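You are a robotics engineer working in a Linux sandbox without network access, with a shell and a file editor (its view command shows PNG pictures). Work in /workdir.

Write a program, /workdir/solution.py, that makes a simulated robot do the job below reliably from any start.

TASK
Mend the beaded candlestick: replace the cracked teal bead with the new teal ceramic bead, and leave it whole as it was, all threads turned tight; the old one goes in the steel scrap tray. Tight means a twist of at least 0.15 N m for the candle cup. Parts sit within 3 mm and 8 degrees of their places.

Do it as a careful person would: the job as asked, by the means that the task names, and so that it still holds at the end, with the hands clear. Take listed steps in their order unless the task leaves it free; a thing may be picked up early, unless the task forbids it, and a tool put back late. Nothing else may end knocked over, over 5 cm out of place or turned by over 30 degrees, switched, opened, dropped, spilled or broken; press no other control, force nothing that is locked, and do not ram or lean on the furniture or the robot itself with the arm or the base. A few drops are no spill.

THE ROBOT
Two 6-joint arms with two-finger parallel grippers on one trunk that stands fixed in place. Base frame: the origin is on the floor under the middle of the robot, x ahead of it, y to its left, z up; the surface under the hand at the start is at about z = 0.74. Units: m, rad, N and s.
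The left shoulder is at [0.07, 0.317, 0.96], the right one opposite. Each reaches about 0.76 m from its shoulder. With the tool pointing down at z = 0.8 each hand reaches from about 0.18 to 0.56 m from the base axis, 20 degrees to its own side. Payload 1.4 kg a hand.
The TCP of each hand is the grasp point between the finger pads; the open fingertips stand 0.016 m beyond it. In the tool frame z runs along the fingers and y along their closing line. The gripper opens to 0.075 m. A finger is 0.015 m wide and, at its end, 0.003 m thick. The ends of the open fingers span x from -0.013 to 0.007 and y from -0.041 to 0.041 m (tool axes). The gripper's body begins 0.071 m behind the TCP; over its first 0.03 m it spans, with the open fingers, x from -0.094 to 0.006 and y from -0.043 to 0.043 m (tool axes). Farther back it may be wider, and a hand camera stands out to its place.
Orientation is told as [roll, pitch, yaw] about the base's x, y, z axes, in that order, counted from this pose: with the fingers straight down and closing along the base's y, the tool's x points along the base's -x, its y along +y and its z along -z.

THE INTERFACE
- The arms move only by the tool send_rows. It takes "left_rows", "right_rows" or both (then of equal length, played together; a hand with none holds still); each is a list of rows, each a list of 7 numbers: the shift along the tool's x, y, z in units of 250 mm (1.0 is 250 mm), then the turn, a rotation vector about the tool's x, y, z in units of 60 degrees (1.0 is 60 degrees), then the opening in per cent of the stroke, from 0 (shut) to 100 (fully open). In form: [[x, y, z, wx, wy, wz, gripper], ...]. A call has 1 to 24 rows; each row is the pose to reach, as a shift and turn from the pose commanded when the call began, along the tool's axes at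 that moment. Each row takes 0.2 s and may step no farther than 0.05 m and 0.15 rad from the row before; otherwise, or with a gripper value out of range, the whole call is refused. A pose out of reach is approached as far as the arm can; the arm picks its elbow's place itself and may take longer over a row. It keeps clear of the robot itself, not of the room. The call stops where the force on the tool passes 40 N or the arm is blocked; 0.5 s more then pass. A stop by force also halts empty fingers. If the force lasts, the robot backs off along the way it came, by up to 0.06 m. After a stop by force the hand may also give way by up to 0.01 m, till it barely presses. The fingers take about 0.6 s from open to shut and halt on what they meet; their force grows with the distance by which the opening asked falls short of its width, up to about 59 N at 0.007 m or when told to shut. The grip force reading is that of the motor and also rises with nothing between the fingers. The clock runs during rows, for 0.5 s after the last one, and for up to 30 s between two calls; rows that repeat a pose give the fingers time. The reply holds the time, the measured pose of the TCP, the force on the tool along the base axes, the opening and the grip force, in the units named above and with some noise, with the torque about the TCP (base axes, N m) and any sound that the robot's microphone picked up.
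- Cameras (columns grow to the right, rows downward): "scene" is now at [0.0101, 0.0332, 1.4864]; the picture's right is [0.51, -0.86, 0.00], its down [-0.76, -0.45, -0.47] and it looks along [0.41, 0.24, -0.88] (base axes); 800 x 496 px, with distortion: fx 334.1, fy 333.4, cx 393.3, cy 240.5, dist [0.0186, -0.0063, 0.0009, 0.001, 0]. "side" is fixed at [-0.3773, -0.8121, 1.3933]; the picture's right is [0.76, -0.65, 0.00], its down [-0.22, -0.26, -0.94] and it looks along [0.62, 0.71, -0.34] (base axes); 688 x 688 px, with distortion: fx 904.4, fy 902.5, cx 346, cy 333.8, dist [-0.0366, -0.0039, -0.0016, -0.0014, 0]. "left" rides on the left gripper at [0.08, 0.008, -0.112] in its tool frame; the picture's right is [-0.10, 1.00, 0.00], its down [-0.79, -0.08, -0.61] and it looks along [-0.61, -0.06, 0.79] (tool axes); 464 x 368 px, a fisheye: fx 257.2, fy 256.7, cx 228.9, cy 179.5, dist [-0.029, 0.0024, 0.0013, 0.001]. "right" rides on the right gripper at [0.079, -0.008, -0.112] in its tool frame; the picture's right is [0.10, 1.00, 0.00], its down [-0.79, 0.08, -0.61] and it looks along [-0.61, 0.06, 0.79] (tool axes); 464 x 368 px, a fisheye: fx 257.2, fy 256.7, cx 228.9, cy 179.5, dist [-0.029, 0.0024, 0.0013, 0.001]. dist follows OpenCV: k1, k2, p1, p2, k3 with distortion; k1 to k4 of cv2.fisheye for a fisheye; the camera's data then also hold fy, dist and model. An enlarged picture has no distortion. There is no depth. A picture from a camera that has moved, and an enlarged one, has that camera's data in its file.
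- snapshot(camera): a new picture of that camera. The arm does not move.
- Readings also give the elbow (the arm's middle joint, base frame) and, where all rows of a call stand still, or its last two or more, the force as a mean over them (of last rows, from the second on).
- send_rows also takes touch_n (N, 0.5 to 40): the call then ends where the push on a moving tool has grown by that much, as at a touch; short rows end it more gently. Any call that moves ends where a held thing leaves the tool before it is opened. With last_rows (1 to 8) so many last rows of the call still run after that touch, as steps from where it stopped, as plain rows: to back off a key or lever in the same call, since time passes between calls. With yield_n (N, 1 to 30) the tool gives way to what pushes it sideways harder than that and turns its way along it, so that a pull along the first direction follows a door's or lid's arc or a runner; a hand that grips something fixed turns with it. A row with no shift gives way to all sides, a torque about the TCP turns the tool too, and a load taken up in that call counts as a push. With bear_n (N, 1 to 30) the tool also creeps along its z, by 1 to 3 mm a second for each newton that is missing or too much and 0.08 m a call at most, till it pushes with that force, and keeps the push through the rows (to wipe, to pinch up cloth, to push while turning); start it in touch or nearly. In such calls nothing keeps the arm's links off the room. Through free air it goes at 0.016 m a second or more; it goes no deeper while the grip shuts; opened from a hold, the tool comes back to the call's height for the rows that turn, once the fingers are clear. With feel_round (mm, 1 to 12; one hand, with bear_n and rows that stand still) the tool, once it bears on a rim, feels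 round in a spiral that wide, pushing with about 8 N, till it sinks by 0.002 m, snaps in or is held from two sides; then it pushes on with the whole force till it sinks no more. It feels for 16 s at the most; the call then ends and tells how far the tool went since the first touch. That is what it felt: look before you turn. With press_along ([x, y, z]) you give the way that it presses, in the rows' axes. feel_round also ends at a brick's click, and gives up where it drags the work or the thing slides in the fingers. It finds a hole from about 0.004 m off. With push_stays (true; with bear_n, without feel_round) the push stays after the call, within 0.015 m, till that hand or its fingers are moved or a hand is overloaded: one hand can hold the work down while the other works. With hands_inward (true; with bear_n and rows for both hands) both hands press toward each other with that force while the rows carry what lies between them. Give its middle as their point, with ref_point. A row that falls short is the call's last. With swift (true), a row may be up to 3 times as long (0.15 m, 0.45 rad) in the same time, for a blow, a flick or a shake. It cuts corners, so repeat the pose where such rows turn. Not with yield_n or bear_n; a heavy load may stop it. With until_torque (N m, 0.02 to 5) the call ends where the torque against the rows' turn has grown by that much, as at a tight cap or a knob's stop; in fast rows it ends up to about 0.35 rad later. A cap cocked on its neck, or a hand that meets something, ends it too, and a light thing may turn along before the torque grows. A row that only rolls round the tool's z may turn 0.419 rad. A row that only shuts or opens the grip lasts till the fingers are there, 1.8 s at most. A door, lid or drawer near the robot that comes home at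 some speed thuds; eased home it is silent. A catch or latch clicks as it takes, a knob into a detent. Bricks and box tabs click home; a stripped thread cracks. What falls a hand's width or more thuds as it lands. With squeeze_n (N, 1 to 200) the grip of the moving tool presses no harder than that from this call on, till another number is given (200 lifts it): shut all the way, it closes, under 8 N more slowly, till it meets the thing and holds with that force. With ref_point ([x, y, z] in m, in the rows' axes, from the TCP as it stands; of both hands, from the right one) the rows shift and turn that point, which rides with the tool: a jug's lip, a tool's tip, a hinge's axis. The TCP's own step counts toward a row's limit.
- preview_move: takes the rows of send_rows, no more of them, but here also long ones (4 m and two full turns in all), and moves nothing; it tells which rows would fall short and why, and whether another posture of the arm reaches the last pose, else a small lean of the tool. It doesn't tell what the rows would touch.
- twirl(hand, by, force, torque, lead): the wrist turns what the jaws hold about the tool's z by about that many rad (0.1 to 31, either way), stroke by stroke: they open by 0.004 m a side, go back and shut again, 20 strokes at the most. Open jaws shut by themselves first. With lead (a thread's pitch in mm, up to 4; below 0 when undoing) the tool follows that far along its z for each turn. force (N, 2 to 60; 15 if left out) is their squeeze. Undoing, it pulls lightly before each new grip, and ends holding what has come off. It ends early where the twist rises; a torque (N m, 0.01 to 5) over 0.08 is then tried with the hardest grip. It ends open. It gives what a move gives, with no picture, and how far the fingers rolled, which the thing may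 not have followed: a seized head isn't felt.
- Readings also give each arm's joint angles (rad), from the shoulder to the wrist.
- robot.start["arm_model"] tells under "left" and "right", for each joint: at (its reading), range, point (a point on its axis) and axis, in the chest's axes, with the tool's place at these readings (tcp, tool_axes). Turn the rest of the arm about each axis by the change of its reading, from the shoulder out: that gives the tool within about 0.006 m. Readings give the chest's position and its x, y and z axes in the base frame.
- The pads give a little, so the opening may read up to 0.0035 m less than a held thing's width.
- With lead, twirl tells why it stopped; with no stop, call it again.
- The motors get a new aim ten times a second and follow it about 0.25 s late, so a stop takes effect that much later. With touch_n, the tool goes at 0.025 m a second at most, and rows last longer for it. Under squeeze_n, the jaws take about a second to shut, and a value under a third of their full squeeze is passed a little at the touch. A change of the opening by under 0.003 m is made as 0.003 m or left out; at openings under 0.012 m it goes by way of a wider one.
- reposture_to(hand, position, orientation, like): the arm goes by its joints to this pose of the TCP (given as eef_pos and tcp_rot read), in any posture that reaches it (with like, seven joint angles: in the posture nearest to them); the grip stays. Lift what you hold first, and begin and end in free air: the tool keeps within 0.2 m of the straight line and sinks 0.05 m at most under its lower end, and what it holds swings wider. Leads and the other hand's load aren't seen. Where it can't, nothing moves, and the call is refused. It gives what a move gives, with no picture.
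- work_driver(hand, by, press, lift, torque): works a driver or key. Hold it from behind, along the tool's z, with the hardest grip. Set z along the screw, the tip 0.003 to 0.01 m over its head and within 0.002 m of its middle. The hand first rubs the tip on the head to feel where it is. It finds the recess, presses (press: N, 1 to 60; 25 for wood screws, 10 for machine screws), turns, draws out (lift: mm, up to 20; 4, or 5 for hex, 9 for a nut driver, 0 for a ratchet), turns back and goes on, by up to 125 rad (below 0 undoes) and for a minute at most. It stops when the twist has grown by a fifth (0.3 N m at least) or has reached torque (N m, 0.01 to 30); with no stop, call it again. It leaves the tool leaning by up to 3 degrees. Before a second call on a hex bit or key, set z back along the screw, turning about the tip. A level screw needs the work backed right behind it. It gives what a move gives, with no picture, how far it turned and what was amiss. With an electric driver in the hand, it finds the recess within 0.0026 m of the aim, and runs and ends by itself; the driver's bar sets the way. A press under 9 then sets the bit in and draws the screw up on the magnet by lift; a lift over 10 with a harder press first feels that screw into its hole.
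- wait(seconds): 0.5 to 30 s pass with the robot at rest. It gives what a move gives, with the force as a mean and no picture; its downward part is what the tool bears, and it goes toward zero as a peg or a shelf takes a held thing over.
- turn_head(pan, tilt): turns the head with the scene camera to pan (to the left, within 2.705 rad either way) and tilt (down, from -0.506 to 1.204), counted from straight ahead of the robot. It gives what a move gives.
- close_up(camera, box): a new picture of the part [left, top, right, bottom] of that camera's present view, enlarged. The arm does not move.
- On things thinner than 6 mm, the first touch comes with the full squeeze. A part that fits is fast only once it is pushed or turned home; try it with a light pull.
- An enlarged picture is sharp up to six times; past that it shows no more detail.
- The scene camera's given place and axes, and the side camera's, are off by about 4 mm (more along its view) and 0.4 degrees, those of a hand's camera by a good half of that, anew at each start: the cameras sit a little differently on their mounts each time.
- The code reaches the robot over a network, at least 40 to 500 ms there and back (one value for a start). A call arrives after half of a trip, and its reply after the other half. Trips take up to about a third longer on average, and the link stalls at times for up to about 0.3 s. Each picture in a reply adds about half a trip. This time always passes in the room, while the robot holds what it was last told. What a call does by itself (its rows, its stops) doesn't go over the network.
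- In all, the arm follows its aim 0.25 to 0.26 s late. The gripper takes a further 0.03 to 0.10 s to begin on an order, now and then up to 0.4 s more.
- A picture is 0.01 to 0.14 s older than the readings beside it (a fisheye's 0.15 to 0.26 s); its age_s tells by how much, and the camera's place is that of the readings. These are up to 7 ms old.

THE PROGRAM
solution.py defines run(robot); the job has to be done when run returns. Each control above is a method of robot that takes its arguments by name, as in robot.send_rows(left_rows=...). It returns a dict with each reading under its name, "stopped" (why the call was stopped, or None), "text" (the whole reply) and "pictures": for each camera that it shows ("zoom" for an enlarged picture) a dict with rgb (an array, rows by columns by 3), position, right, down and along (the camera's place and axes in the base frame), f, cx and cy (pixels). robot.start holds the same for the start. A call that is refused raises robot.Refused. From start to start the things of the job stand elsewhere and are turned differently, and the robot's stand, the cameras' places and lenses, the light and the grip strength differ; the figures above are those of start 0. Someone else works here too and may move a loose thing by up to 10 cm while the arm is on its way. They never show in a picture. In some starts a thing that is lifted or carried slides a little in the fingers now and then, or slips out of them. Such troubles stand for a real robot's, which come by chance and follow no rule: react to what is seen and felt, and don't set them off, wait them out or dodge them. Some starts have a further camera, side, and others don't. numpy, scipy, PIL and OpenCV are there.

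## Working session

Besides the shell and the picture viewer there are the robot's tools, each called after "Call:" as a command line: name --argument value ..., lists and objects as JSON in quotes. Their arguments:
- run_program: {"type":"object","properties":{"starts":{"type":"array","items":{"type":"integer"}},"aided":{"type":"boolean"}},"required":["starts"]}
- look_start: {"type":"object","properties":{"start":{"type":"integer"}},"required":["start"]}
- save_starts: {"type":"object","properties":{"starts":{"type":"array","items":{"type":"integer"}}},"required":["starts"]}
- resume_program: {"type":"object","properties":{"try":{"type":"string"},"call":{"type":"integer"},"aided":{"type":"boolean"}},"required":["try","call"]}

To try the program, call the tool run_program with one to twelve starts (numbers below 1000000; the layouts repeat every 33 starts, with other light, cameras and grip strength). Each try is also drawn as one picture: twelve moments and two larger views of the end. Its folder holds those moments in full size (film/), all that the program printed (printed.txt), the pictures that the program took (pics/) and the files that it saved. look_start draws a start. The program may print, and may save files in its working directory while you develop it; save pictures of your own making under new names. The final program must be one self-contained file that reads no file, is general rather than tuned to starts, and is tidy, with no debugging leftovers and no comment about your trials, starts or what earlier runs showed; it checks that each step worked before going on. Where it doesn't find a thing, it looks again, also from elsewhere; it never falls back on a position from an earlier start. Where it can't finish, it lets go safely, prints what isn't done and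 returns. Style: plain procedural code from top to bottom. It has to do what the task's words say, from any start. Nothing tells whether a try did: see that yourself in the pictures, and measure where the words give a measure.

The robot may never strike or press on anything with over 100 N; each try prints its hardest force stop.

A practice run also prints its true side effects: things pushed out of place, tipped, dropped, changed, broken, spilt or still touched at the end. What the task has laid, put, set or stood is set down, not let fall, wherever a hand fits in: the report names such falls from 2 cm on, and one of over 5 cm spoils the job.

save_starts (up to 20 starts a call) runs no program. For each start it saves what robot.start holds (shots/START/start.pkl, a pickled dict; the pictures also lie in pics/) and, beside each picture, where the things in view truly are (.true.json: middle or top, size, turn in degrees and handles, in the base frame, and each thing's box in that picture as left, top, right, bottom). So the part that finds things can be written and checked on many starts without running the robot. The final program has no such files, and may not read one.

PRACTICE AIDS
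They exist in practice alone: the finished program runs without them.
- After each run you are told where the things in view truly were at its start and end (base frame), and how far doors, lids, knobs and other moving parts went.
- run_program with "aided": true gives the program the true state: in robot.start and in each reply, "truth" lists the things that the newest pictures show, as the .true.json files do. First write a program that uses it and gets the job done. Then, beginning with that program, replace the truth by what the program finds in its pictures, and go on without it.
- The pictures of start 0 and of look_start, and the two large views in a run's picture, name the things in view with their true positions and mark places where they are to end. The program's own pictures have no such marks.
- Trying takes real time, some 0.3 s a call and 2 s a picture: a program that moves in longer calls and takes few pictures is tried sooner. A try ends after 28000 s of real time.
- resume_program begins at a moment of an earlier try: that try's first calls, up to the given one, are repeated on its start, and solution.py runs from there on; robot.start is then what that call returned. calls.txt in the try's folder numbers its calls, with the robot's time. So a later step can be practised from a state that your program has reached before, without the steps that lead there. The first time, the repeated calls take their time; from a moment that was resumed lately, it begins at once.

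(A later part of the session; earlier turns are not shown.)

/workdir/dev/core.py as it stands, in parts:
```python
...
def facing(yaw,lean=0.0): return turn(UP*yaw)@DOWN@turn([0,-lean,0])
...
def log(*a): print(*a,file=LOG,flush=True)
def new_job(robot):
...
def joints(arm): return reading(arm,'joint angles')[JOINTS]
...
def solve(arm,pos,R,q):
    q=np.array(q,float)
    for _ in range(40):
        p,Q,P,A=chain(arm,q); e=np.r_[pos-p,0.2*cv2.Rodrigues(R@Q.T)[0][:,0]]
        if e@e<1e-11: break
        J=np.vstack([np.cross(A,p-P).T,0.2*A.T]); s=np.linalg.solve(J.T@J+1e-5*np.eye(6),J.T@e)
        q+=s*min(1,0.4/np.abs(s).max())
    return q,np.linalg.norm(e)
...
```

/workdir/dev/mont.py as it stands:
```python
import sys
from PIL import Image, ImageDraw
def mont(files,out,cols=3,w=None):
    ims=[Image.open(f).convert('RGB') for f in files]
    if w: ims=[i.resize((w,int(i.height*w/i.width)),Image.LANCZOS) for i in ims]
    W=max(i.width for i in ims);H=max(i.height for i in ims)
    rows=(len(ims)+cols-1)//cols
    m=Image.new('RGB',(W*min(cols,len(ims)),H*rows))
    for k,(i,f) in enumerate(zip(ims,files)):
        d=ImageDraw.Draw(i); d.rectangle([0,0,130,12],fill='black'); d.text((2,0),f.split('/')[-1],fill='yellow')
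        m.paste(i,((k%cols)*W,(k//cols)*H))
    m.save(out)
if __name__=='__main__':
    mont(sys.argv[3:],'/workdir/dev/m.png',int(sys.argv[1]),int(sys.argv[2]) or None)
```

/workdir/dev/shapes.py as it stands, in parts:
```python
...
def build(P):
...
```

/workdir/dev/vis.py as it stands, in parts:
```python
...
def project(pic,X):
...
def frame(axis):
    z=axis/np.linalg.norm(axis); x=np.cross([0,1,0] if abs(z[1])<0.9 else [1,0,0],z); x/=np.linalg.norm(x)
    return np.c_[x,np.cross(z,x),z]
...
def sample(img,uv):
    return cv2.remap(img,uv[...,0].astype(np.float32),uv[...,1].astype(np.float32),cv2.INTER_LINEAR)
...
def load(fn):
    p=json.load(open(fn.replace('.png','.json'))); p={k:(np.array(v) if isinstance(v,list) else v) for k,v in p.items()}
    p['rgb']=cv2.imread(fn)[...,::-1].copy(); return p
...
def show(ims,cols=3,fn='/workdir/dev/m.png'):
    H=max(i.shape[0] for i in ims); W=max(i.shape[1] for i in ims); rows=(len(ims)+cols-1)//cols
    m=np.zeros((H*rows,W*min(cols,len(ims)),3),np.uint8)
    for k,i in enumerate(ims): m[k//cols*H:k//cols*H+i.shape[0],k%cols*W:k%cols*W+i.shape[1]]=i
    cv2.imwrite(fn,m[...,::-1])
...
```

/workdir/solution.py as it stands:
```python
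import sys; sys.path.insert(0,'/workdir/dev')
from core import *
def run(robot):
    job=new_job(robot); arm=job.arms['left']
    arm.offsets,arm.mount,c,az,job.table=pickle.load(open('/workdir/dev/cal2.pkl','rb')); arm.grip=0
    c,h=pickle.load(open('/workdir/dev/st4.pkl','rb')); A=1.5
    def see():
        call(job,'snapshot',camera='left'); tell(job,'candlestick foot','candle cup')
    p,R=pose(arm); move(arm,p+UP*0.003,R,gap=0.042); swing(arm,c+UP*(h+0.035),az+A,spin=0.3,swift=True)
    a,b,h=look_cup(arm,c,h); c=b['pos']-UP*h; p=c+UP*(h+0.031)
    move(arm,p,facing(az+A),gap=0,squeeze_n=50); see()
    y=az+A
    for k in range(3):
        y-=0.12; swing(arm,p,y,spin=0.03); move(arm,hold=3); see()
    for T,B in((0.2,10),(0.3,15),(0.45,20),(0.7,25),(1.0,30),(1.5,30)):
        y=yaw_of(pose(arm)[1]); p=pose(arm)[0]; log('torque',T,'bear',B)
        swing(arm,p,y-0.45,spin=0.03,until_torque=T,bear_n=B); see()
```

View /workdir/dev/m.png

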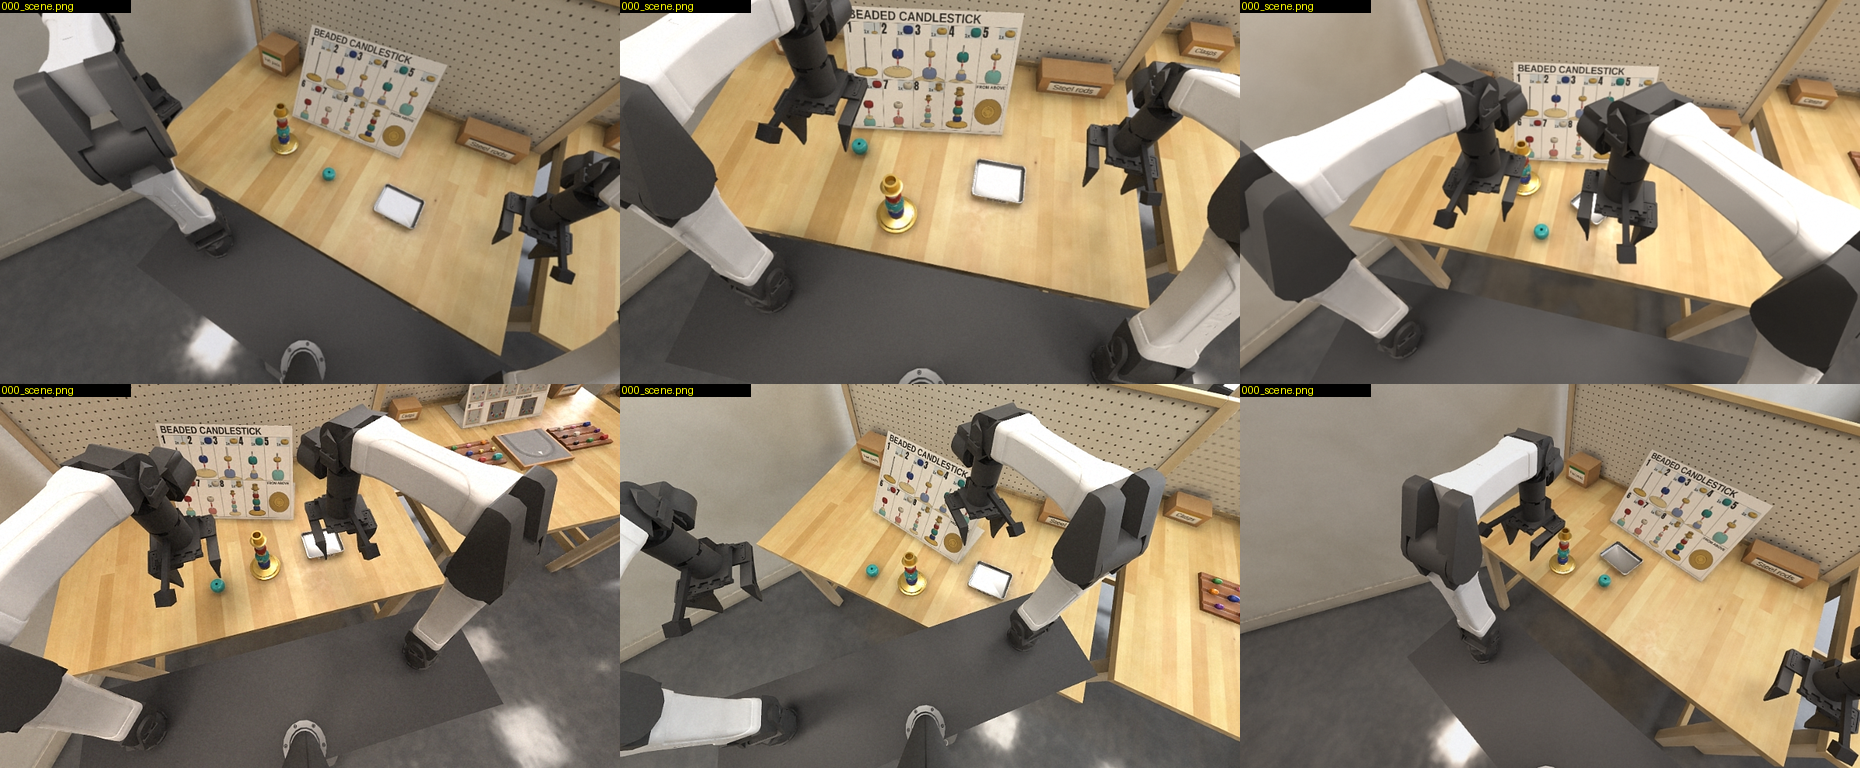

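```bash
cd /workdir/dev; cat > t11.py <<'EOF'
from core import *
import time
S=pickle.load(open('/workdir/shots/1/start.pkl','rb')); job=new_job(NS(start=S)); arm=job.arms['left']
print(arm.limits.T, arm.zero); print(arm.points, arm.axes, arm.tcp)
def ok(r,z,d,lean):
    q,e=solve(arm,np.array([.06+r,.3,z]),facing(d,lean),[0,0.6,1.6,0.9,1.57,-d])
    return e<1e-4 and (q>arm.limits[:,0]+.03).all() and (q<arm.limits[:,1]-.03).all(),q
for z in(0.76,0.82,0.88,0.92,0.935,0.95,0.97):
    out=[]
    for d,lean in((0,0),(0.8,0),(1.5,0),(0,.25),(0,.5),(0,-.5)):
        g=[r for r in np.arange(0.1,0.7,0.01) if ok(r,z,d,lean)[0]]; out.append('%.2f-%.2f'%(min(g),max(g)) if g else '-')
    print(z,out)
for r in(.36,.40,.42,.43,.44): print(r,ok(r,.935,0,0))
t=time.time(); [ok(.4,.9,0,0) for _ in range(50)]; print((time.time()-t)/50)
EOF
python3 t11.py; cd ..; python3 dev/mont.py 3 500 $(for s in 0 16 23; do ls shots/$s/pics/*side.png shots/$s/pics/*left.png 2>/dev/null; done)
```

```text
[[-2.5831 -1.5359  0.0349 -1.5359  0.0349 -2.0595]
 [ 3.0194  2.0595  3.0543  1.5359  3.1067  2.0595]] [0.0981 0.0003 1.6883 1.4537 1.5725 0.0972]
[[0.0601 0.3002 0.9192]
 [0.08   0.2982 0.9601]
 [0.0801 0.2982 1.2241]
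 [0.3292 0.2737 1.2549]
 [0.3685 0.2699 1.1809]
 [0.3292 0.2738 1.1456]] [[ 0.      0.     -1.    ]
 [ 0.0979  0.9952  0.    ]
 [ 0.0979  0.9952  0.    ]
 [ 0.0979  0.9952  0.    ]
 [ 0.9952 -0.0979 -0.0006]
 [ 0.0004 -0.0017  1.    ]] [0.2851 0.274  1.0146]
0.76 ['0.10-0.49', '0.10-0.50', '0.10-0.53', '0.12-0.55', '0.19-0.61', '0.10-0.35']
0.82 ['0.10-0.48', '0.10-0.49', '0.10-0.51', '0.10-0.54', '0.11-0.60', '0.10-0.33']
0.88 ['0.10-0.46', '0.10-0.47', '0.10-0.50', '0.10-0.52', '0.10-0.59', '0.10-0.28']
0.92 ['0.10-0.43', '0.10-0.44', '0.10-0.47', '0.10-0.51', '0.10-0.57', '0.10-0.23']
0.935 ['0.10-0.42', '0.10-0.43', '0.10-0.46', '0.10-0.50', '0.10-0.56', '0.10-0.20']
0.95 ['0.10-0.41', '0.10-0.42', '0.10-0.45', '0.10-0.49', '0.10-0.56', '0.10-0.15']
0.97 ['0.10-0.38', '0.10-0.40', '0.10-0.42', '0.10-0.48', '0.10-0.55', '-']
0.36 (np.True_, array([0.0004, 0.5238, 1.3403, 1.2776, 1.5709, 0.0003]))
0.4 (np.True_, array([0.0004, 0.7103, 1.0409, 1.3905, 1.5709, 0.0003]))
0.42 (np.True_, array([0.0004, 0.8275, 0.8381, 1.4762, 1.5709, 0.0003]))
0.43 (np.False_, array([0.0004, 0.9011, 0.7048, 1.5357, 1.5709, 0.0003]))
0.44 (np.False_, array([0.0004, 1.003 , 0.5134, 1.6254, 1.5709, 0.0003]))
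0.0005854654312133789
```

View /workdir/dev/m.png

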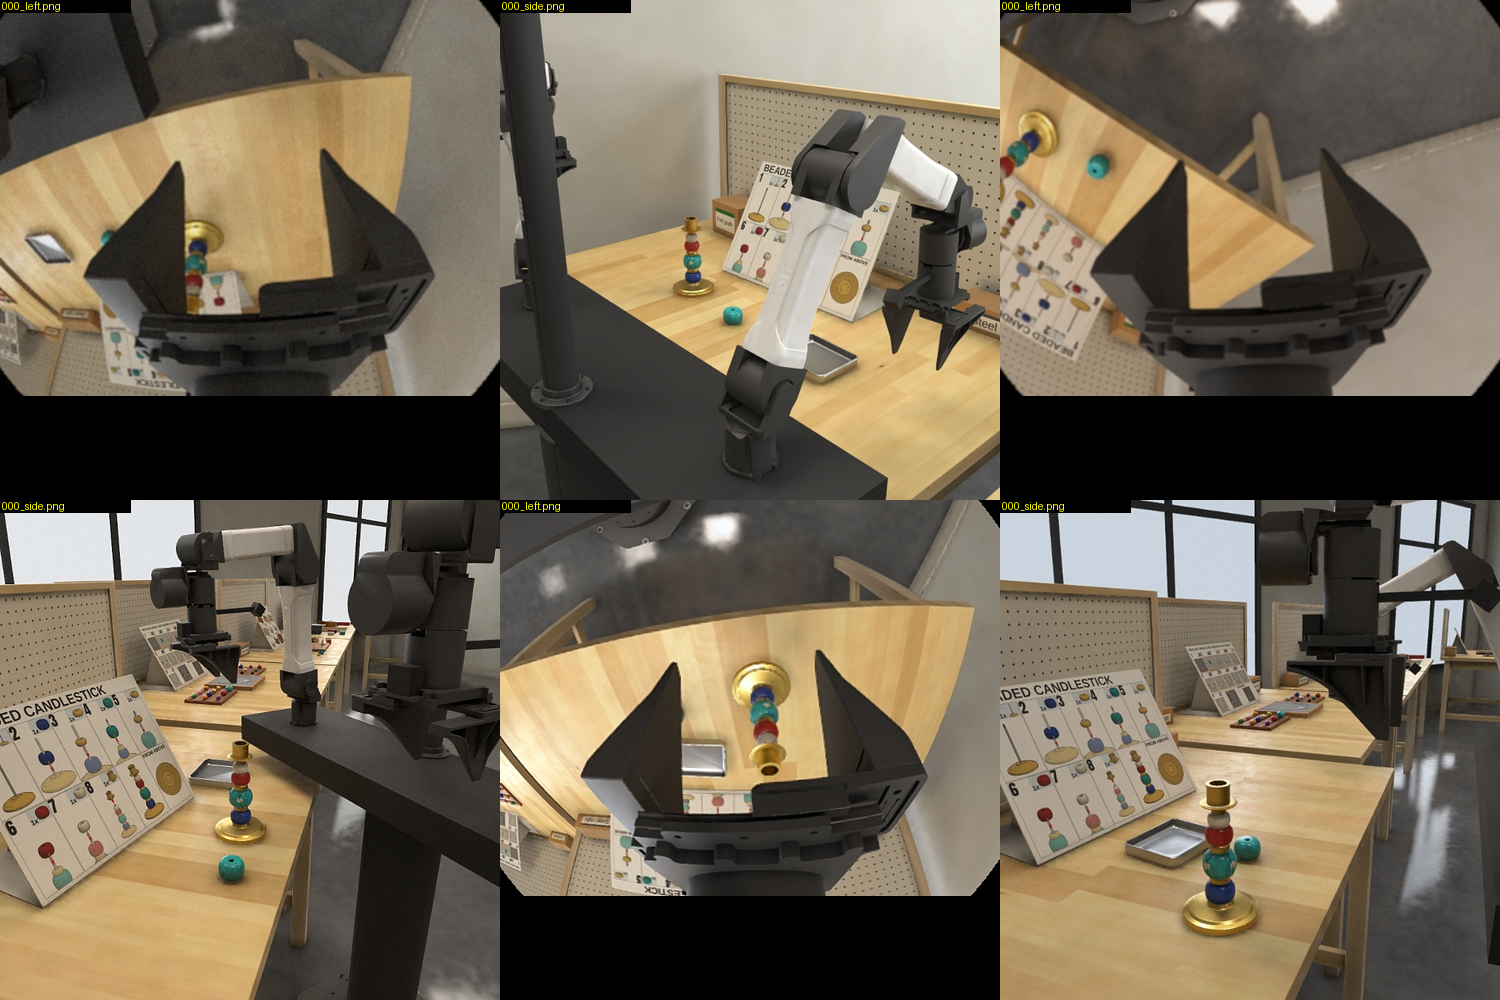

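```bash
cd /workdir/dev; cat > t12.py <<'EOF'
from core import *
def ortho(pic,z,x0=-0.2,x1=1.0,y0=-0.8,y1=1.0,res=0.004):
    X,Y=np.meshgrid(np.arange(x1,x0,-res),np.arange(y1,y0,-res),indexing='ij')
    P=np.dstack([X,Y,X*0+z]); uv=project(pic,P); uv[(P-pic['position'])@pic['along']<0.1]=-9
    im=sample(pic['rgb'],uv)
    for x in np.arange(0,1,0.2): im[int(round((x1-x)/res)),::4]=(255,0,0)
    for y in np.arange(-.6,1,0.2): im[::4,int(round((y1-y)/res))]=(255,0,0)
    return im
ims=[]
for s,z in((0,.74),(9,.74),(8,.74),(16,.74),(25,.74),(13,.74),(0,.893),(9,.893)):
    S=pickle.load(open(f'/workdir/shots/{s}/start.pkl','rb')); ims.append(ortho(S['pictures']['scene'],z))
show(ims,4)
EOF
python3 t12.py
```

```text
(no output)
```

View /workdir/dev/m.png

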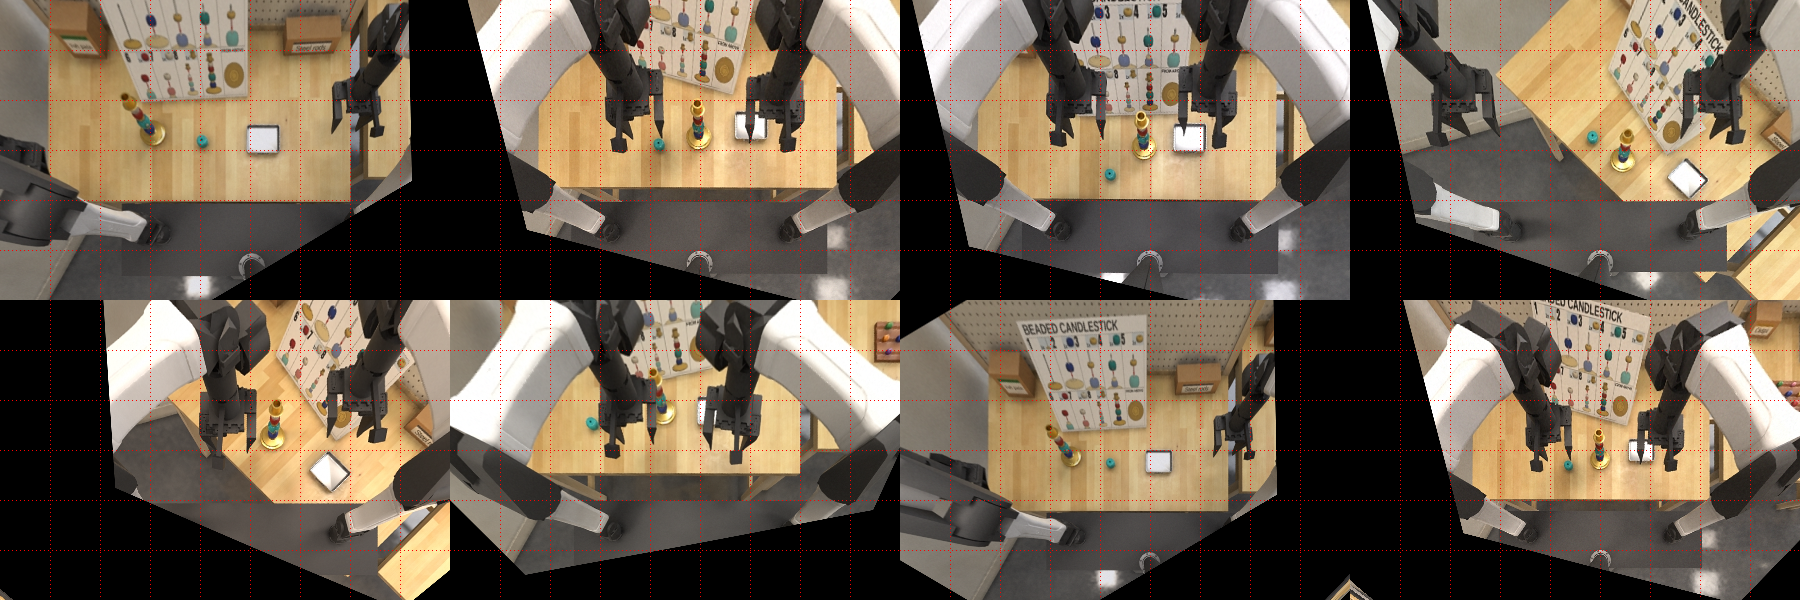

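```bash
cd /workdir/dev
cat > t13.py <<'EOF'
from core import *
import glob,json,sys
CELL=0.0025
GRID=np.dstack(np.meshgrid(np.arange(0.15,0.85,CELL),np.arange(-0.7,0.75,CELL),indexing='ij'))
def top_view(pic,z):
    P=np.dstack([GRID,np.full(GRID.shape[:2],z)]); return sample(pic['rgb'].astype(np.float32),project(pic,P))+1
def masks(top):
    s=cv2.GaussianBlur(top,(0,0),1.0); r,g,b=s.transpose(2,0,1); warm=(r-b)/(r+g+b); green=g/r; light=s.sum(2)
    near=(np.abs(GRID[...,0]-0.42)<0.15)&(np.abs(GRID[...,1])<0.4)&(light>300); near&=warm>np.median(warm[near])
    w0,g0,l0=(np.median(v[near]) for v in(warm,green,light))
    wood=(warm>0.55*w0)&(light>0.6*l0)&(np.abs(green-g0)<0.1)
    return wood,(w0,g0,l0)
ims=[]
for s in map(int,sys.argv[1:]):
    S=pickle.load(open(f'/workdir/shots/{s}/start.pkl','rb')); pic=S['pictures']['scene']; top=top_view(pic,0.74); wood,ref=masks(top); print(s,np.round(ref,2))
    im=top.clip(0,255).astype(np.uint8); o=im.copy(); o[wood]=(o[wood]*0.4+[0,120,0]).astype(np.uint8)
    ims.append(o[::-1,::-1])
show(ims,3)
EOF
python3 t13.py 0 2 5 7 9 11 13 14 16 19 23 25 28 30 31 | tr '\n' ' '
```

```text
0 [  0.17   0.84 460.93] 2 [  0.19   0.82 489.85] 5 [  0.19   0.82 483.47] 7 [  0.18   0.83 540.37] 9 [  0.2    0.8  512.31] 11 [  0.19   0.82 495.1 ] 13 [  0.18   0.84 525.04] 14 [  0.16   0.85 546.14] 16 [  0.19   0.83 505.48] 19 [  0.19   0.82 508.97] 23 [  0.18   0.83 514.58] 25 [  0.22   0.78 524.38] 28 [  0.17   0.82 578.97] 30 [  0.17   0.85 437.75] 31 [  0.21   0.79 515.97] 
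```

View /workdir/dev/m.png

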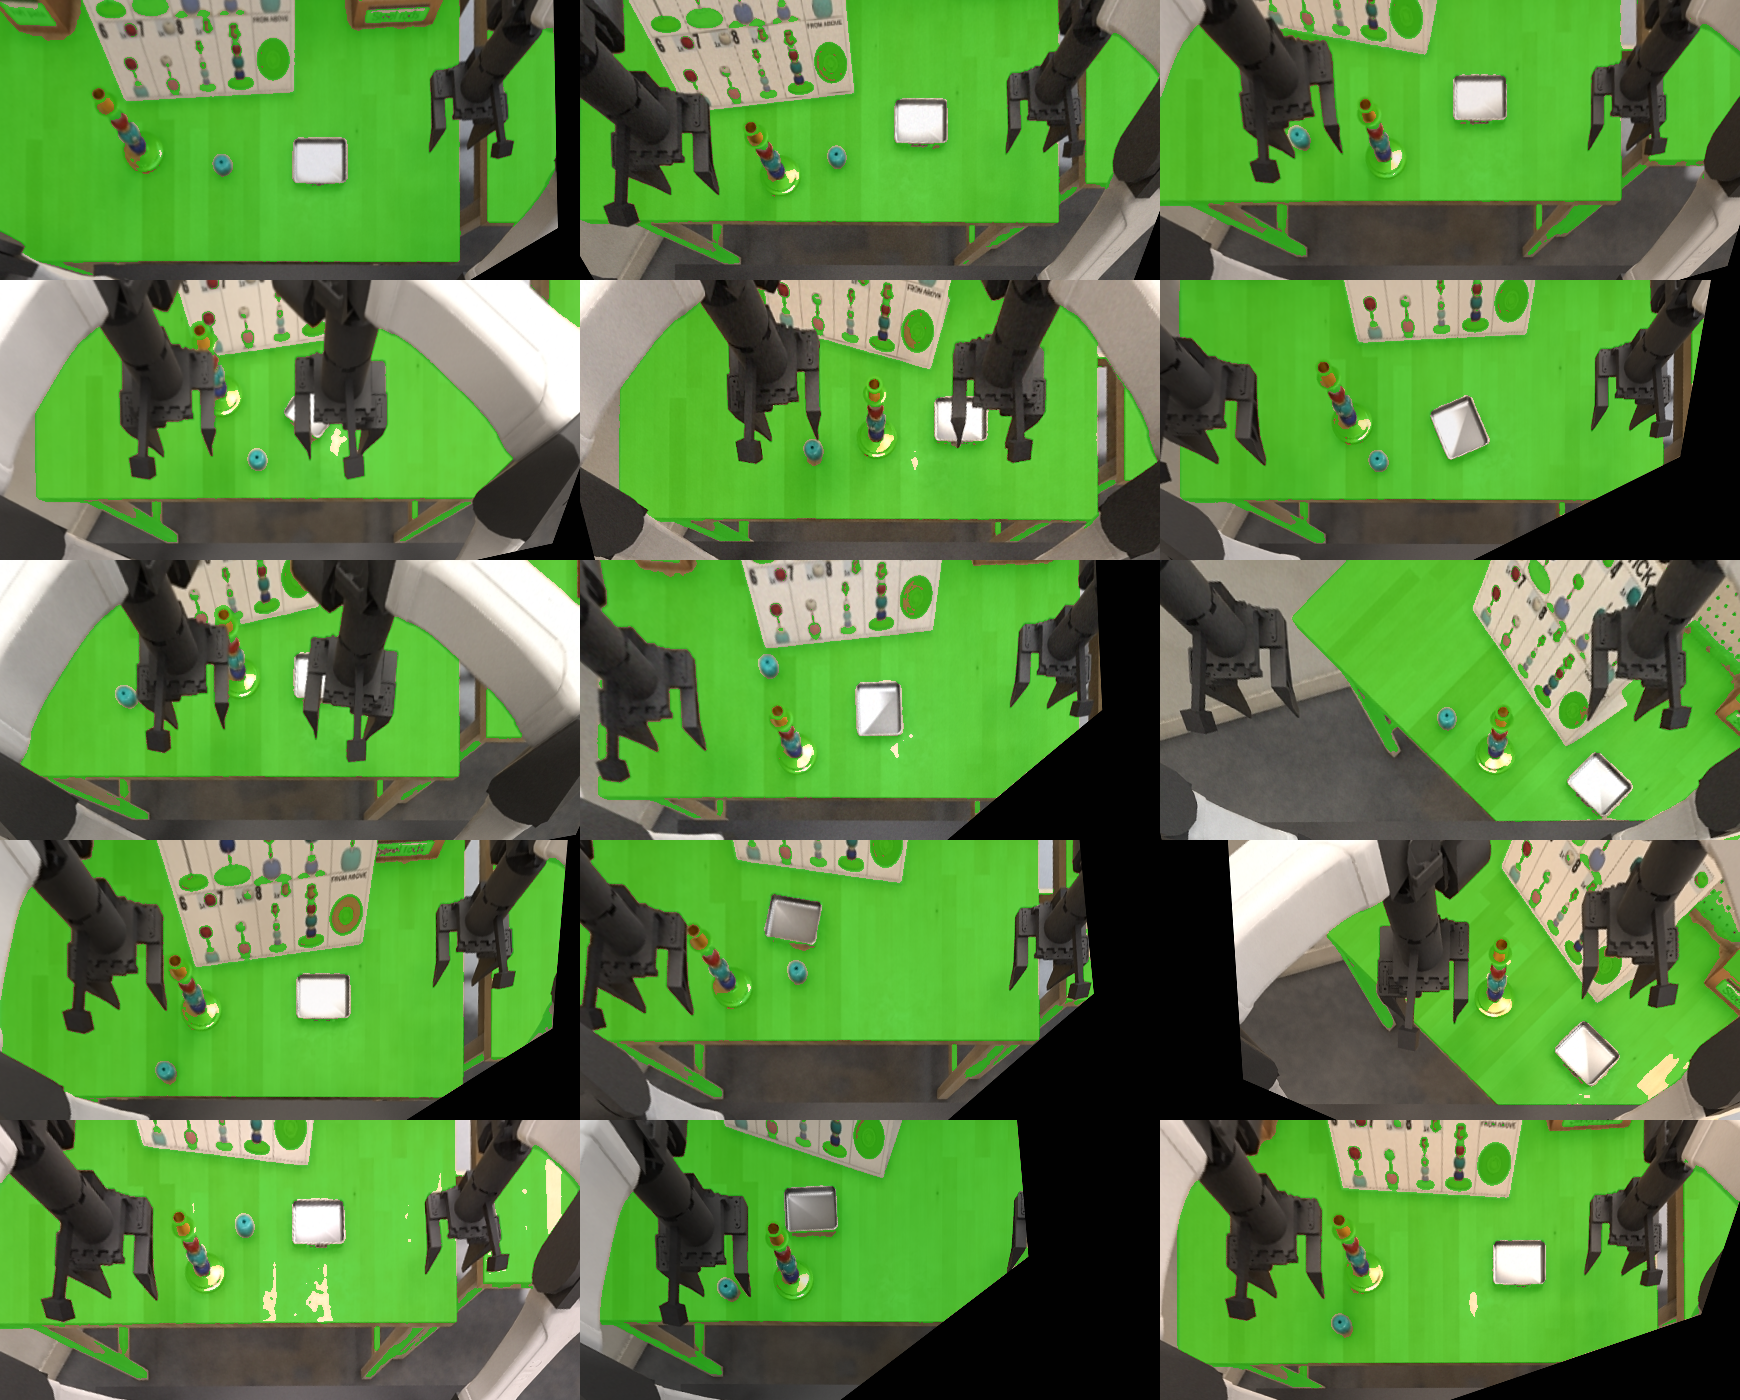

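```bash
cd /workdir/dev; cat > t14.py <<'EOF'
from core import *
import glob,json,sys
sys.argv=sys.argv[:1]
exec(open('t13.py').read().split('ims=[]')[0])
for s in range(0,33):
    S=pickle.load(open(f'/workdir/shots/{s}/start.pkl','rb')); top=top_view(S['pictures']['scene'],0.74); wood,ref=masks(top)
    t=cv2.GaussianBlur(top,(0,0),1.0); r,g,b=t.transpose(2,0,1); u=np.log(b/g); v=np.log(g/r)
    n,lab,st,_=cv2.connectedComponentsWithStats(wood.astype(np.uint8)); big=(lab==1+st[1:,4].argmax())
    big=cv2.erode(cv2.morphologyEx(big.astype(np.uint8),cv2.MORPH_CLOSE,np.ones((1,1))),np.ones((7,7)))>0
    clip=(r>248)&(g>205)&(b<215); big|=cv2.erode(clip.astype(np.uint8),np.ones((5,5)))>0
    u0,v0=np.median(u[big]),np.median(v[big])
    lf=(GRID[...,0]>0.7)&(np.abs(GRID[...,1]-0.15)<0.15)&~wood&(t.sum(2)>380)&(np.abs(v-v0-0.07)<0.1); lf=cv2.erode(lf.astype(np.uint8),np.ones((3,3)))>0
    print(s,'u0 %.2f v0 %.2f'%(u0,v0),'wood u',np.round(np.percentile(u[big]-u0,[.2,99,99.8]),2),'v',np.round(np.percentile(v[big]-v0,[.2,99.8]),2),'leaf u',np.round(np.percentile(u[lf]-u0,[5,50]),2) if lf.sum()>50 else '')
EOF
python3 t14.py
```

```text
0 u0 -0.38 v0 -0.17 wood u [-0.3   0.11  0.13] v [-0.08  0.07] leaf u [0.26 0.28]
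1 u0 -0.40 v0 -0.19 wood u [-0.29  0.11  0.14] v [-0.09  0.06] leaf u [0.25 0.26]
2 u0 -0.38 v0 -0.18 wood u [-0.37  0.1   0.12] v [-0.09  0.06] leaf u [0.25 0.26]
3 u0 -0.38 v0 -0.18 wood u [-0.2   0.12  0.13] v [-0.08  0.07] leaf u [0.25 0.27]
4 u0 -0.35 v0 -0.16 wood u [-0.33  0.1   0.12] v [-0.08  0.06] leaf u [0.25 0.27]
5 u0 -0.39 v0 -0.19 wood u [-0.38  0.11  0.13] v [-0.09  0.07] leaf u [0.24 0.25]
6 u0 -0.39 v0 -0.21 wood u [-0.38  0.12  0.15] v [-0.09  0.07] leaf u [0.25 0.27]
7 u0 -0.37 v0 -0.18 wood u [-0.29  0.12  0.15] v [-0.08  0.14] leaf u [0.25 0.26]
8 u0 -0.34 v0 -0.17 wood u [-0.34  0.13  0.15] v [-0.08  0.07] leaf u [0.25 0.29]
9 u0 -0.41 v0 -0.21 wood u [-0.34  0.12  0.15] v [-0.08  0.1 ] leaf u [0.26 0.27]
10 u0 -0.36 v0 -0.15 wood u [-0.38  0.12  0.14] v [-0.08  0.1 ] leaf u [0.22 0.26]
11 u0 -0.40 v0 -0.20 wood u [-0.32  0.12  0.14] v [-0.09  0.09] leaf u [0.26 0.27]
12 u0 -0.42 v0 -0.20 wood u [-0.34  0.12  0.14] v [-0.09  0.08] leaf u [0.28 0.29]
13 u0 -0.38 v0 -0.16 wood u [-0.33  0.11  0.13] v [-0.09  0.04] leaf u [0.24 0.25]
14 u0 -0.34 v0 -0.16 wood u [-0.31  0.11  0.13] v [-0.09  0.07] leaf u [0.25 0.27]
15 u0 -0.37 v0 -0.17 wood u [-0.34  0.09  0.11] v [-0.09  0.09] leaf u [0.25 0.27]
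16 u0 -0.42 v0 -0.18 wood u [-0.33  0.13  0.15] v [-0.08  0.07] leaf u 
17 u0 -0.38 v0 -0.17 wood u [-0.37  0.1   0.12] v [-0.08  0.06] leaf u [0.25 0.27]
18 u0 -0.37 v0 -0.14 wood u [-0.35  0.11  0.13] v [-0.08  0.07] leaf u [0.24 0.27]
19 u0 -0.41 v0 -0.19 wood u [-0.28  0.11  0.12] v [-0.1   0.06] leaf u [0.26 0.28]
20 u0 -0.35 v0 -0.15 wood u [-0.36  0.1   0.12] v [-0.1   0.06] leaf u [0.25 0.26]
21 u0 -0.38 v0 -0.19 wood u [-0.38  0.12  0.14] v [-0.08  0.05] leaf u [0.25 0.27]
22 u0 -0.32 v0 -0.14 wood u [-0.33  0.11  0.13] v [-0.08  0.07] leaf u [0.24 0.27]
23 u0 -0.37 v0 -0.18 wood u [-0.36  0.1   0.13] v [-0.1   0.07] leaf u [0.23 0.25]
24 u0 -0.39 v0 -0.19 wood u [-0.35  0.11  0.13] v [-0.08  0.1 ] leaf u [0.25 0.27]
25 u0 -0.42 v0 -0.22 wood u [-0.38  0.18  0.2 ] v [-0.08  0.14] leaf u [0.36 0.37]
26 u0 -0.37 v0 -0.15 wood u [-0.36  0.11  0.12] v [-0.1   0.07] leaf u [0.25 0.27]
27 u0 -0.34 v0 -0.15 wood u [-0.38  0.1   0.12] v [-0.09  0.06] leaf u [0.21 0.25]
28 u0 -0.33 v0 -0.18 wood u [-0.37  0.11  0.13] v [-0.1   0.14] leaf u [0.22 0.24]
29 u0 -0.42 v0 -0.20 wood u [-0.34  0.11  0.15] v [-0.09  0.06] leaf u [0.27 0.28]
30 u0 -0.34 v0 -0.15 wood u [-0.37  0.09  0.11] v [-0.08  0.05] leaf u [0.22 0.24]
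31 u0 -0.42 v0 -0.23 wood u [-0.35  0.12  0.15] v [-0.1   0.12] leaf u [0.26 0.27]
32 u0 -0.36 v0 -0.15 wood u [-0.37  0.11  0.13] v [-0.08  0.06] leaf u [0.24 0.28]
```

```bash
mkdir -p /workdir/dev/src; cd /workdir/dev/src
cat > 1_head.py <<'EOF'
"""Mend the beaded candlestick: swap its cracked teal bead for the new one and screw the cup tight.

The head camera maps the bench. The hand cameras place each part exactly, by fitting its known
outline to the edges in an enlarged picture. Lengths are in m, except in the outlines (mm).
"""
import time
from types import SimpleNamespace

import cv2
import numpy as np
from scipy.spatial.transform import Rotation
import sys; sys.path.insert(0, '/workdir/dev'); import dbg  #DEV

MM = 0.001
UP = np.array([0.0, 0.0, 1.0])
FINGERS_DOWN = np.diag([-1.0, 1.0, -1.0])
JOINTS = [0, 1, 3, 4, 5, 6]   # the readings that belong to real joints
STROKE = 0.075                # of the gripper
FINGERTIP = 0.0155            # beyond the TCP
PALM = 0.0615                 # free depth behind the TCP

FOOT_TOP = 0.022
ROD_TOP = 0.154
THREAD_START = 0.149          # height of the cup's base where it takes the thread
PITCH = 0.001
BROKEN = ["blue", "spacer", "old", "spacer", "red", "white", "cup"]
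MENDED = ["blue", "spacer", "new", "spacer", "red", "white", "cup"]

WORK_RADIUS = 0.40            # within this, an upright hand reaches over the rod
CRUISE = 0.21                 # height of the TCP over the table between places
HALF_TWIST = 1.72             # wrist roll to either side in a screwing stroke
TIGHT = 0.35                  # N m

CELL = 0.0025
GRID = np.dstack(np.meshgrid(np.arange(0.15, 0.85, CELL), np.arange(-0.7, 0.75, CELL), indexing="ij"))
CIRCLE = np.stack([f(np.linspace(0, 2 * np.pi, 96, endpoint=False)) for f in (np.cos, np.sin)], 1)


class Mishap(Exception):
    """A step failed in a way that a new look and another try may mend."""


class Stuck(Exception):
    """The job cannot go on."""


# ---------------------------------------------------------------- shapes
# A shape has solids (profiles of radius and height, turned about z), rings (radius, height),
# lines (3-D polylines) and hiders (solids that only cover the rest).

def bead(colour, radius, height, side, end, hole, tip):
    """A barrel-shaped bead; tip is how high above its base the fingertips take it."""
    a = np.linspace(-np.pi / 2, np.pi / 2, 25)
    profile = np.c_[radius * np.abs(np.cos(a)) ** (2 / side),
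                    height / 2 * (1 + np.sign(a) * np.abs(np.sin(a)) ** (2 / end))]
    return SimpleNamespace(colour=colour, width=2 * radius * MM, radius=radius * MM, height=height * MM,
                           tip=tip * MM, solids=[profile * MM], rings=[np.array(hole) * MM])


PARTS = {
    "blue": bead("blue", 19.7, 25, 6.4, 2.2, (3.7, 23.7), 4),
    "spacer": bead("brass", 13.3, 12, 4.0, 2.7, (4.8, 11.9), 2),
    "old": bead("teal", 21.65, 31, 6.2, 2.7, (3.7, 29.7), 8),
    "new": bead("teal", 21.65, 31, 6.2, 2.7, (3.7, 29.7), 12),
    "red": bead("red", 17.6, 23, 6.5, 2.35, (3.7, 21.7), 3.5),
    "white": bead("white", 14.15, 18, 5.2, 3.6, (3.7, 16.7), 2.5),
    "cup": SimpleNamespace(
        colour="brass", width=29.5 * MM, radius=23.5 * MM, height=38 * MM, tip=15.5 * MM,
        solids=[np.array(p) * MM for p in ([(8.9, 0), (8.9, 12)], [(21.8, 10.5), (23.5, 13)],
                                           [(14.4, 10.5), (14.4, 37)], [(15.5, 36), (15.5, 38)])],
        rings=[np.array((10.9, 38)) * MM]),
}
FOOT = [np.array(p) * MM for p in ([(49.95, 1.5), (49.95, 8)], [(43, 11.2), (39.8, 13.5), (18, 18.1)],
                                   [(18, 18.1), (14, 22)])]
ROD = np.array([(2.5, 22), (2.5, 153), (1.6, 154)]) * MM


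def seat(stack):
    """Height over the table at which the next part would sit on this stack."""
    return FOOT_TOP + sum(PARTS[name].height for name in stack)


def raised(solids, height):
    return [s + [0, height] for s in solids]


def part_shape(name):
    return {"solids": PARTS[name].solids, "rings": PARTS[name].rings}


def stick_shape(stack, with_beads=False):
    """The candlestick. Its beads have play on the rod, so for exact work they only hide things."""
    beads = [s for i, name in enumerate(stack) if name != "cup"
             for s in raised(PARTS[name].solids, seat(stack[:i]))]
    shape = {"solids": FOOT + [ROD], "rings": []}
    if "cup" in stack:
        shape = {"solids": FOOT + raised(PARTS["cup"].solids, seat(stack[:-1])),
                 "rings": raised(PARTS["cup"].rings, seat(stack[:-1]))}
    if with_beads:
        return {**shape, "solids": shape["solids"] + beads}
    return {**shape, "hiders": [s + [1.5 * MM, 0] for s in beads]}


def tray_shape():
    """The tray's rim, its long side along x."""
    quarter = CIRCLE[:25:4] * 12
    rim = np.concatenate([(quarter + [53, 43])[::order] * signs
                          for signs, order in (((1, 1), 1), ((-1, 1), -1), ((-1, -1), 1), ((1, -1), -1))])
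    rim = np.c_[rim, np.full(len(rim), 20)] * MM
    return {"lines": [np.r_[rim, rim[:1]]]}


def finger_shape(gap):
    """The edges of both fingertips that the hand's camera sees, in the tool frame."""
    y = gap / 2 / MM
    edges = ([(x, y, z) for x, z in ((5.7, 15.6), (-3, 15.7), (-5.1, 15), (-8, 12), (-11, 8.6), (-17.8, 0.9))],
             [(6.7, y + 2.95, 13.8), (6.7, y + 7, -9)], [(6.7, y + 1.3, 15.3), (6.7, y + 2.3, 15.2)])
    return {"lines": [np.array(edge) * [MM, side * MM, MM] for side in (-1, 1) for edge in edges]}


def surface(profile, circle=CIRCLE):
    """Points all over the solid that a profile sweeps."""
    heights = np.repeat(profile[:, None, 1:], len(circle), 1)
    return np.concatenate([profile[:, None, :1] * circle, heights], 2).reshape(-1, 3)


def extent(shape, place, axes=np.eye(3)):
    points = [surface(s, CIRCLE[::6]) for s in shape.get("solids", [])] + shape.get("lines", [])
    return np.concatenate(points) @ axes.T + place


# ---------------------------------------------------------------- rotations

def turn(vector):
    return cv2.Rodrigues(np.asarray(vector, float))[0]


def turn_of(axes):
    return Rotation.from_matrix(axes).as_rotvec()


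def facing(yaw, lean=0.0):
    """Tool axes with the fingers down, leaning out by lean toward the heading yaw."""
    return turn(UP * yaw) @ FINGERS_DOWN @ turn([0, -lean, 0])


def yaw_and_lean(axes):
    yaw = np.arctan2(-axes[0, 1], axes[1, 1])
    return yaw, np.arctan2(axes[:2, 2] @ [np.cos(yaw), np.sin(yaw)], -axes[2, 2])


def apart(a, b):
    """Distance along the table."""
    return np.linalg.norm((np.asarray(a)[..., :2] - np.asarray(b)[..., :2]), axis=-1)


EOF
cat > 2_vision.py <<'EOF'
# ---------------------------------------------------------------- pictures

def camera_axes(pic):
    return np.array([pic["right"], pic["down"], pic["along"]], float)


def project(pic, points):
    x = (np.asarray(points, float) - pic["position"]) @ camera_axes(pic).T
    if pic.get("model") == "fisheye":
        r = np.hypot(x[..., 0], x[..., 1]) + 1e-12
        angle = np.arctan2(r, x[..., 2])
        u = x[..., :2] * (angle * np.polyval([*pic["dist"][::-1], 1], angle ** 2) / r)[..., None]
    else:
        u = x[..., :2] / np.maximum(x[..., 2:], 1e-3)
        if "dist" in pic:
            k1, k2, p1, p2, k3 = pic["dist"]
            a, b, r2 = u[..., 0], u[..., 1], (u ** 2).sum(-1)
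            gain = np.polyval([k3, k2, k1, 1], np.minimum(r2, 4))
            u = np.stack([a * gain + 2 * p1 * a * b + p2 * (r2 + 2 * a * a),
                          b * gain + p1 * (r2 + 2 * b * b) + 2 * p2 * a * b], -1)
    return u * [pic["f"], pic.get("fy", pic["f"])] + [pic["cx"], pic["cy"]]


def sample(image, pixels):
    pixels = pixels.astype(np.float32)
    return cv2.remap(image, pixels[..., 0], pixels[..., 1], cv2.INTER_LINEAR)


def tints(rgb):
    """Log ratios of blue to green and of green to red, and the brightness."""
    r, g, b = np.moveaxis(np.asarray(rgb, np.float32) + 4, -1, 0)
    return np.log(b / g), np.log(g / r), r + g + b


def has_colour(rgb, colour):
    blue, green, light = tints(rgb)
    return {"teal": (green > 0.25) & (blue < 0.25),
            "blue": (green > -0.3) & (blue > 0.3),
            "red": (green < -0.65) & (blue > -0.45),
            "white": (np.abs(green) < 0.3) & (np.abs(blue + 0.1) < 0.3) & (light > 200),
            "brass": (green > -0.75) & (green < 0.05) & (blue < -0.55)}[colour]


def in_view(pic, points):
    """Which points lie inside the picture, and not behind the hand that carries the camera."""
    pixels = project(pic, points)
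    seen = ((pixels > 3) & (pixels < np.array(pic["rgb"].shape[1::-1]) - 4)).all(1)
    if "hand" in pic:
        tcp, axes, gap = pic["hand"]
        eye, ends = (pic["position"] - tcp) @ axes / MM, (points - tcp) @ axes / MM
        ray = ends - eye
        across = np.where(np.abs(ray[:, 1]) < 1e-6, 1e-6, ray[:, 1])
        for depth in (-0.7, 1.5, 4, 7, 11, 15):
            share = (np.sign(across) * (gap / 2 / MM + depth) - eye[1]) / across
            x, _, z = (eye + ray * share[:, None]).T
            seen &= ~((share < 1) & (x < 8) & (z < 17) & (x - z > -21) & (depth < 4.5 + 0.18 * (15.5 - z)))
        seen &= eye[0] + ray[:, 0] * (-PALM / MM - eye[2]) / np.maximum(ray[:, 2], 1e-6) > 8
    return seen


def covered(points, eye, solids):
    """Which points (in the shape's frame) lie behind its solids."""
    way = eye - points
    way /= np.linalg.norm(way, axis=1)[:, None]
    steps = np.r_[np.arange(1, 30, 1.0), np.arange(30, 170, 2.0)] * MM
    trail = points[:, None] + way[:, None] * steps[:, None]
    radius, hidden = np.hypot(trail[..., 0], trail[..., 1]), np.zeros(len(points), bool)
    for s in solids:
        hidden |= (radius < np.interp(trail[..., 2], s[:, 1], s[:, 0], left=0, right=0) - 0.25 * MM).any(1)
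    return hidden


def space_out(points, pixels, spacing):
    """Points evenly spaced along a polyline in the picture, with the line's normals there."""
    edges = np.diff(pixels, axis=0)
    lengths = np.linalg.norm(edges, axis=1) + 1e-9
    run_up = np.r_[0, np.cumsum(lengths)]
    at = np.arange(min(spacing, run_up[-1]) / 2, run_up[-1] - 1e-3, max(spacing, run_up[-1] / 200))
    i = np.searchsorted(run_up, at, side="right") - 1
    share = ((at - run_up[i]) / lengths[i])[:, None]
    return points[i] * (1 - share) + points[i + 1] * share, np.c_[edges[i, 1], -edges[i, 0]] / lengths[i, None]


def outline(pic, shape, place, axes):
    """The visible outline: points (as offsets from place) and their normals in the picture."""
    pieces = []
    for profile in shape.get("solids", []) + [ring[None] for ring in shape.get("rings", [])]:
        points = surface(profile)
        pixels = project(pic, points @ axes.T + place)
        hull = cv2.convexHull(pixels.astype(np.float32), returnPoints=False)[:, 0]
        hull = np.r_[hull, hull[0]]
        pieces.append(space_out(points[hull], pixels[hull], 4))
    for line in shape.get("lines", []):
        pieces.append(space_out(line, project(pic, line @ axes.T + place), 2))
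    points, normals = map(np.concatenate, zip(*pieces))
    own = np.arange(len(points)) >= len(points) - sum(len(p[0]) for p in pieces[len(shape.get("solids", [])):])
    eye = (pic["position"] - place) @ axes
    hidden = covered(points, eye, shape.get("hiders", []))
    hidden |= covered(points, eye, shape.get("solids", [])) & ~(own & shape.get("open", False))
    return points[~hidden] @ axes.T, normals[~hidden]


def gradients(pic, blur):
    if blur not in pic:
        lab = cv2.GaussianBlur(cv2.cvtColor(pic["rgb"].astype(np.float32) / 255, cv2.COLOR_RGB2Lab), (0, 0), blur)
        pic[blur] = [cv2.Sobel(lab, cv2.CV_32F, dx, 1 - dx, scale=1 / 8) for dx in (1, 0)]
    return pic[blur]


def best_shift(pic, pixels, normals, reach):
    """The shift, up to reach pixels, that lays an outline best on edges of the same direction."""
    gx, gy = gradients(pic, 1.5)
    xx, yy, xy = (gx * gx).sum(-1), (gy * gy).sum(-1), (gx * gy).sum(-1)
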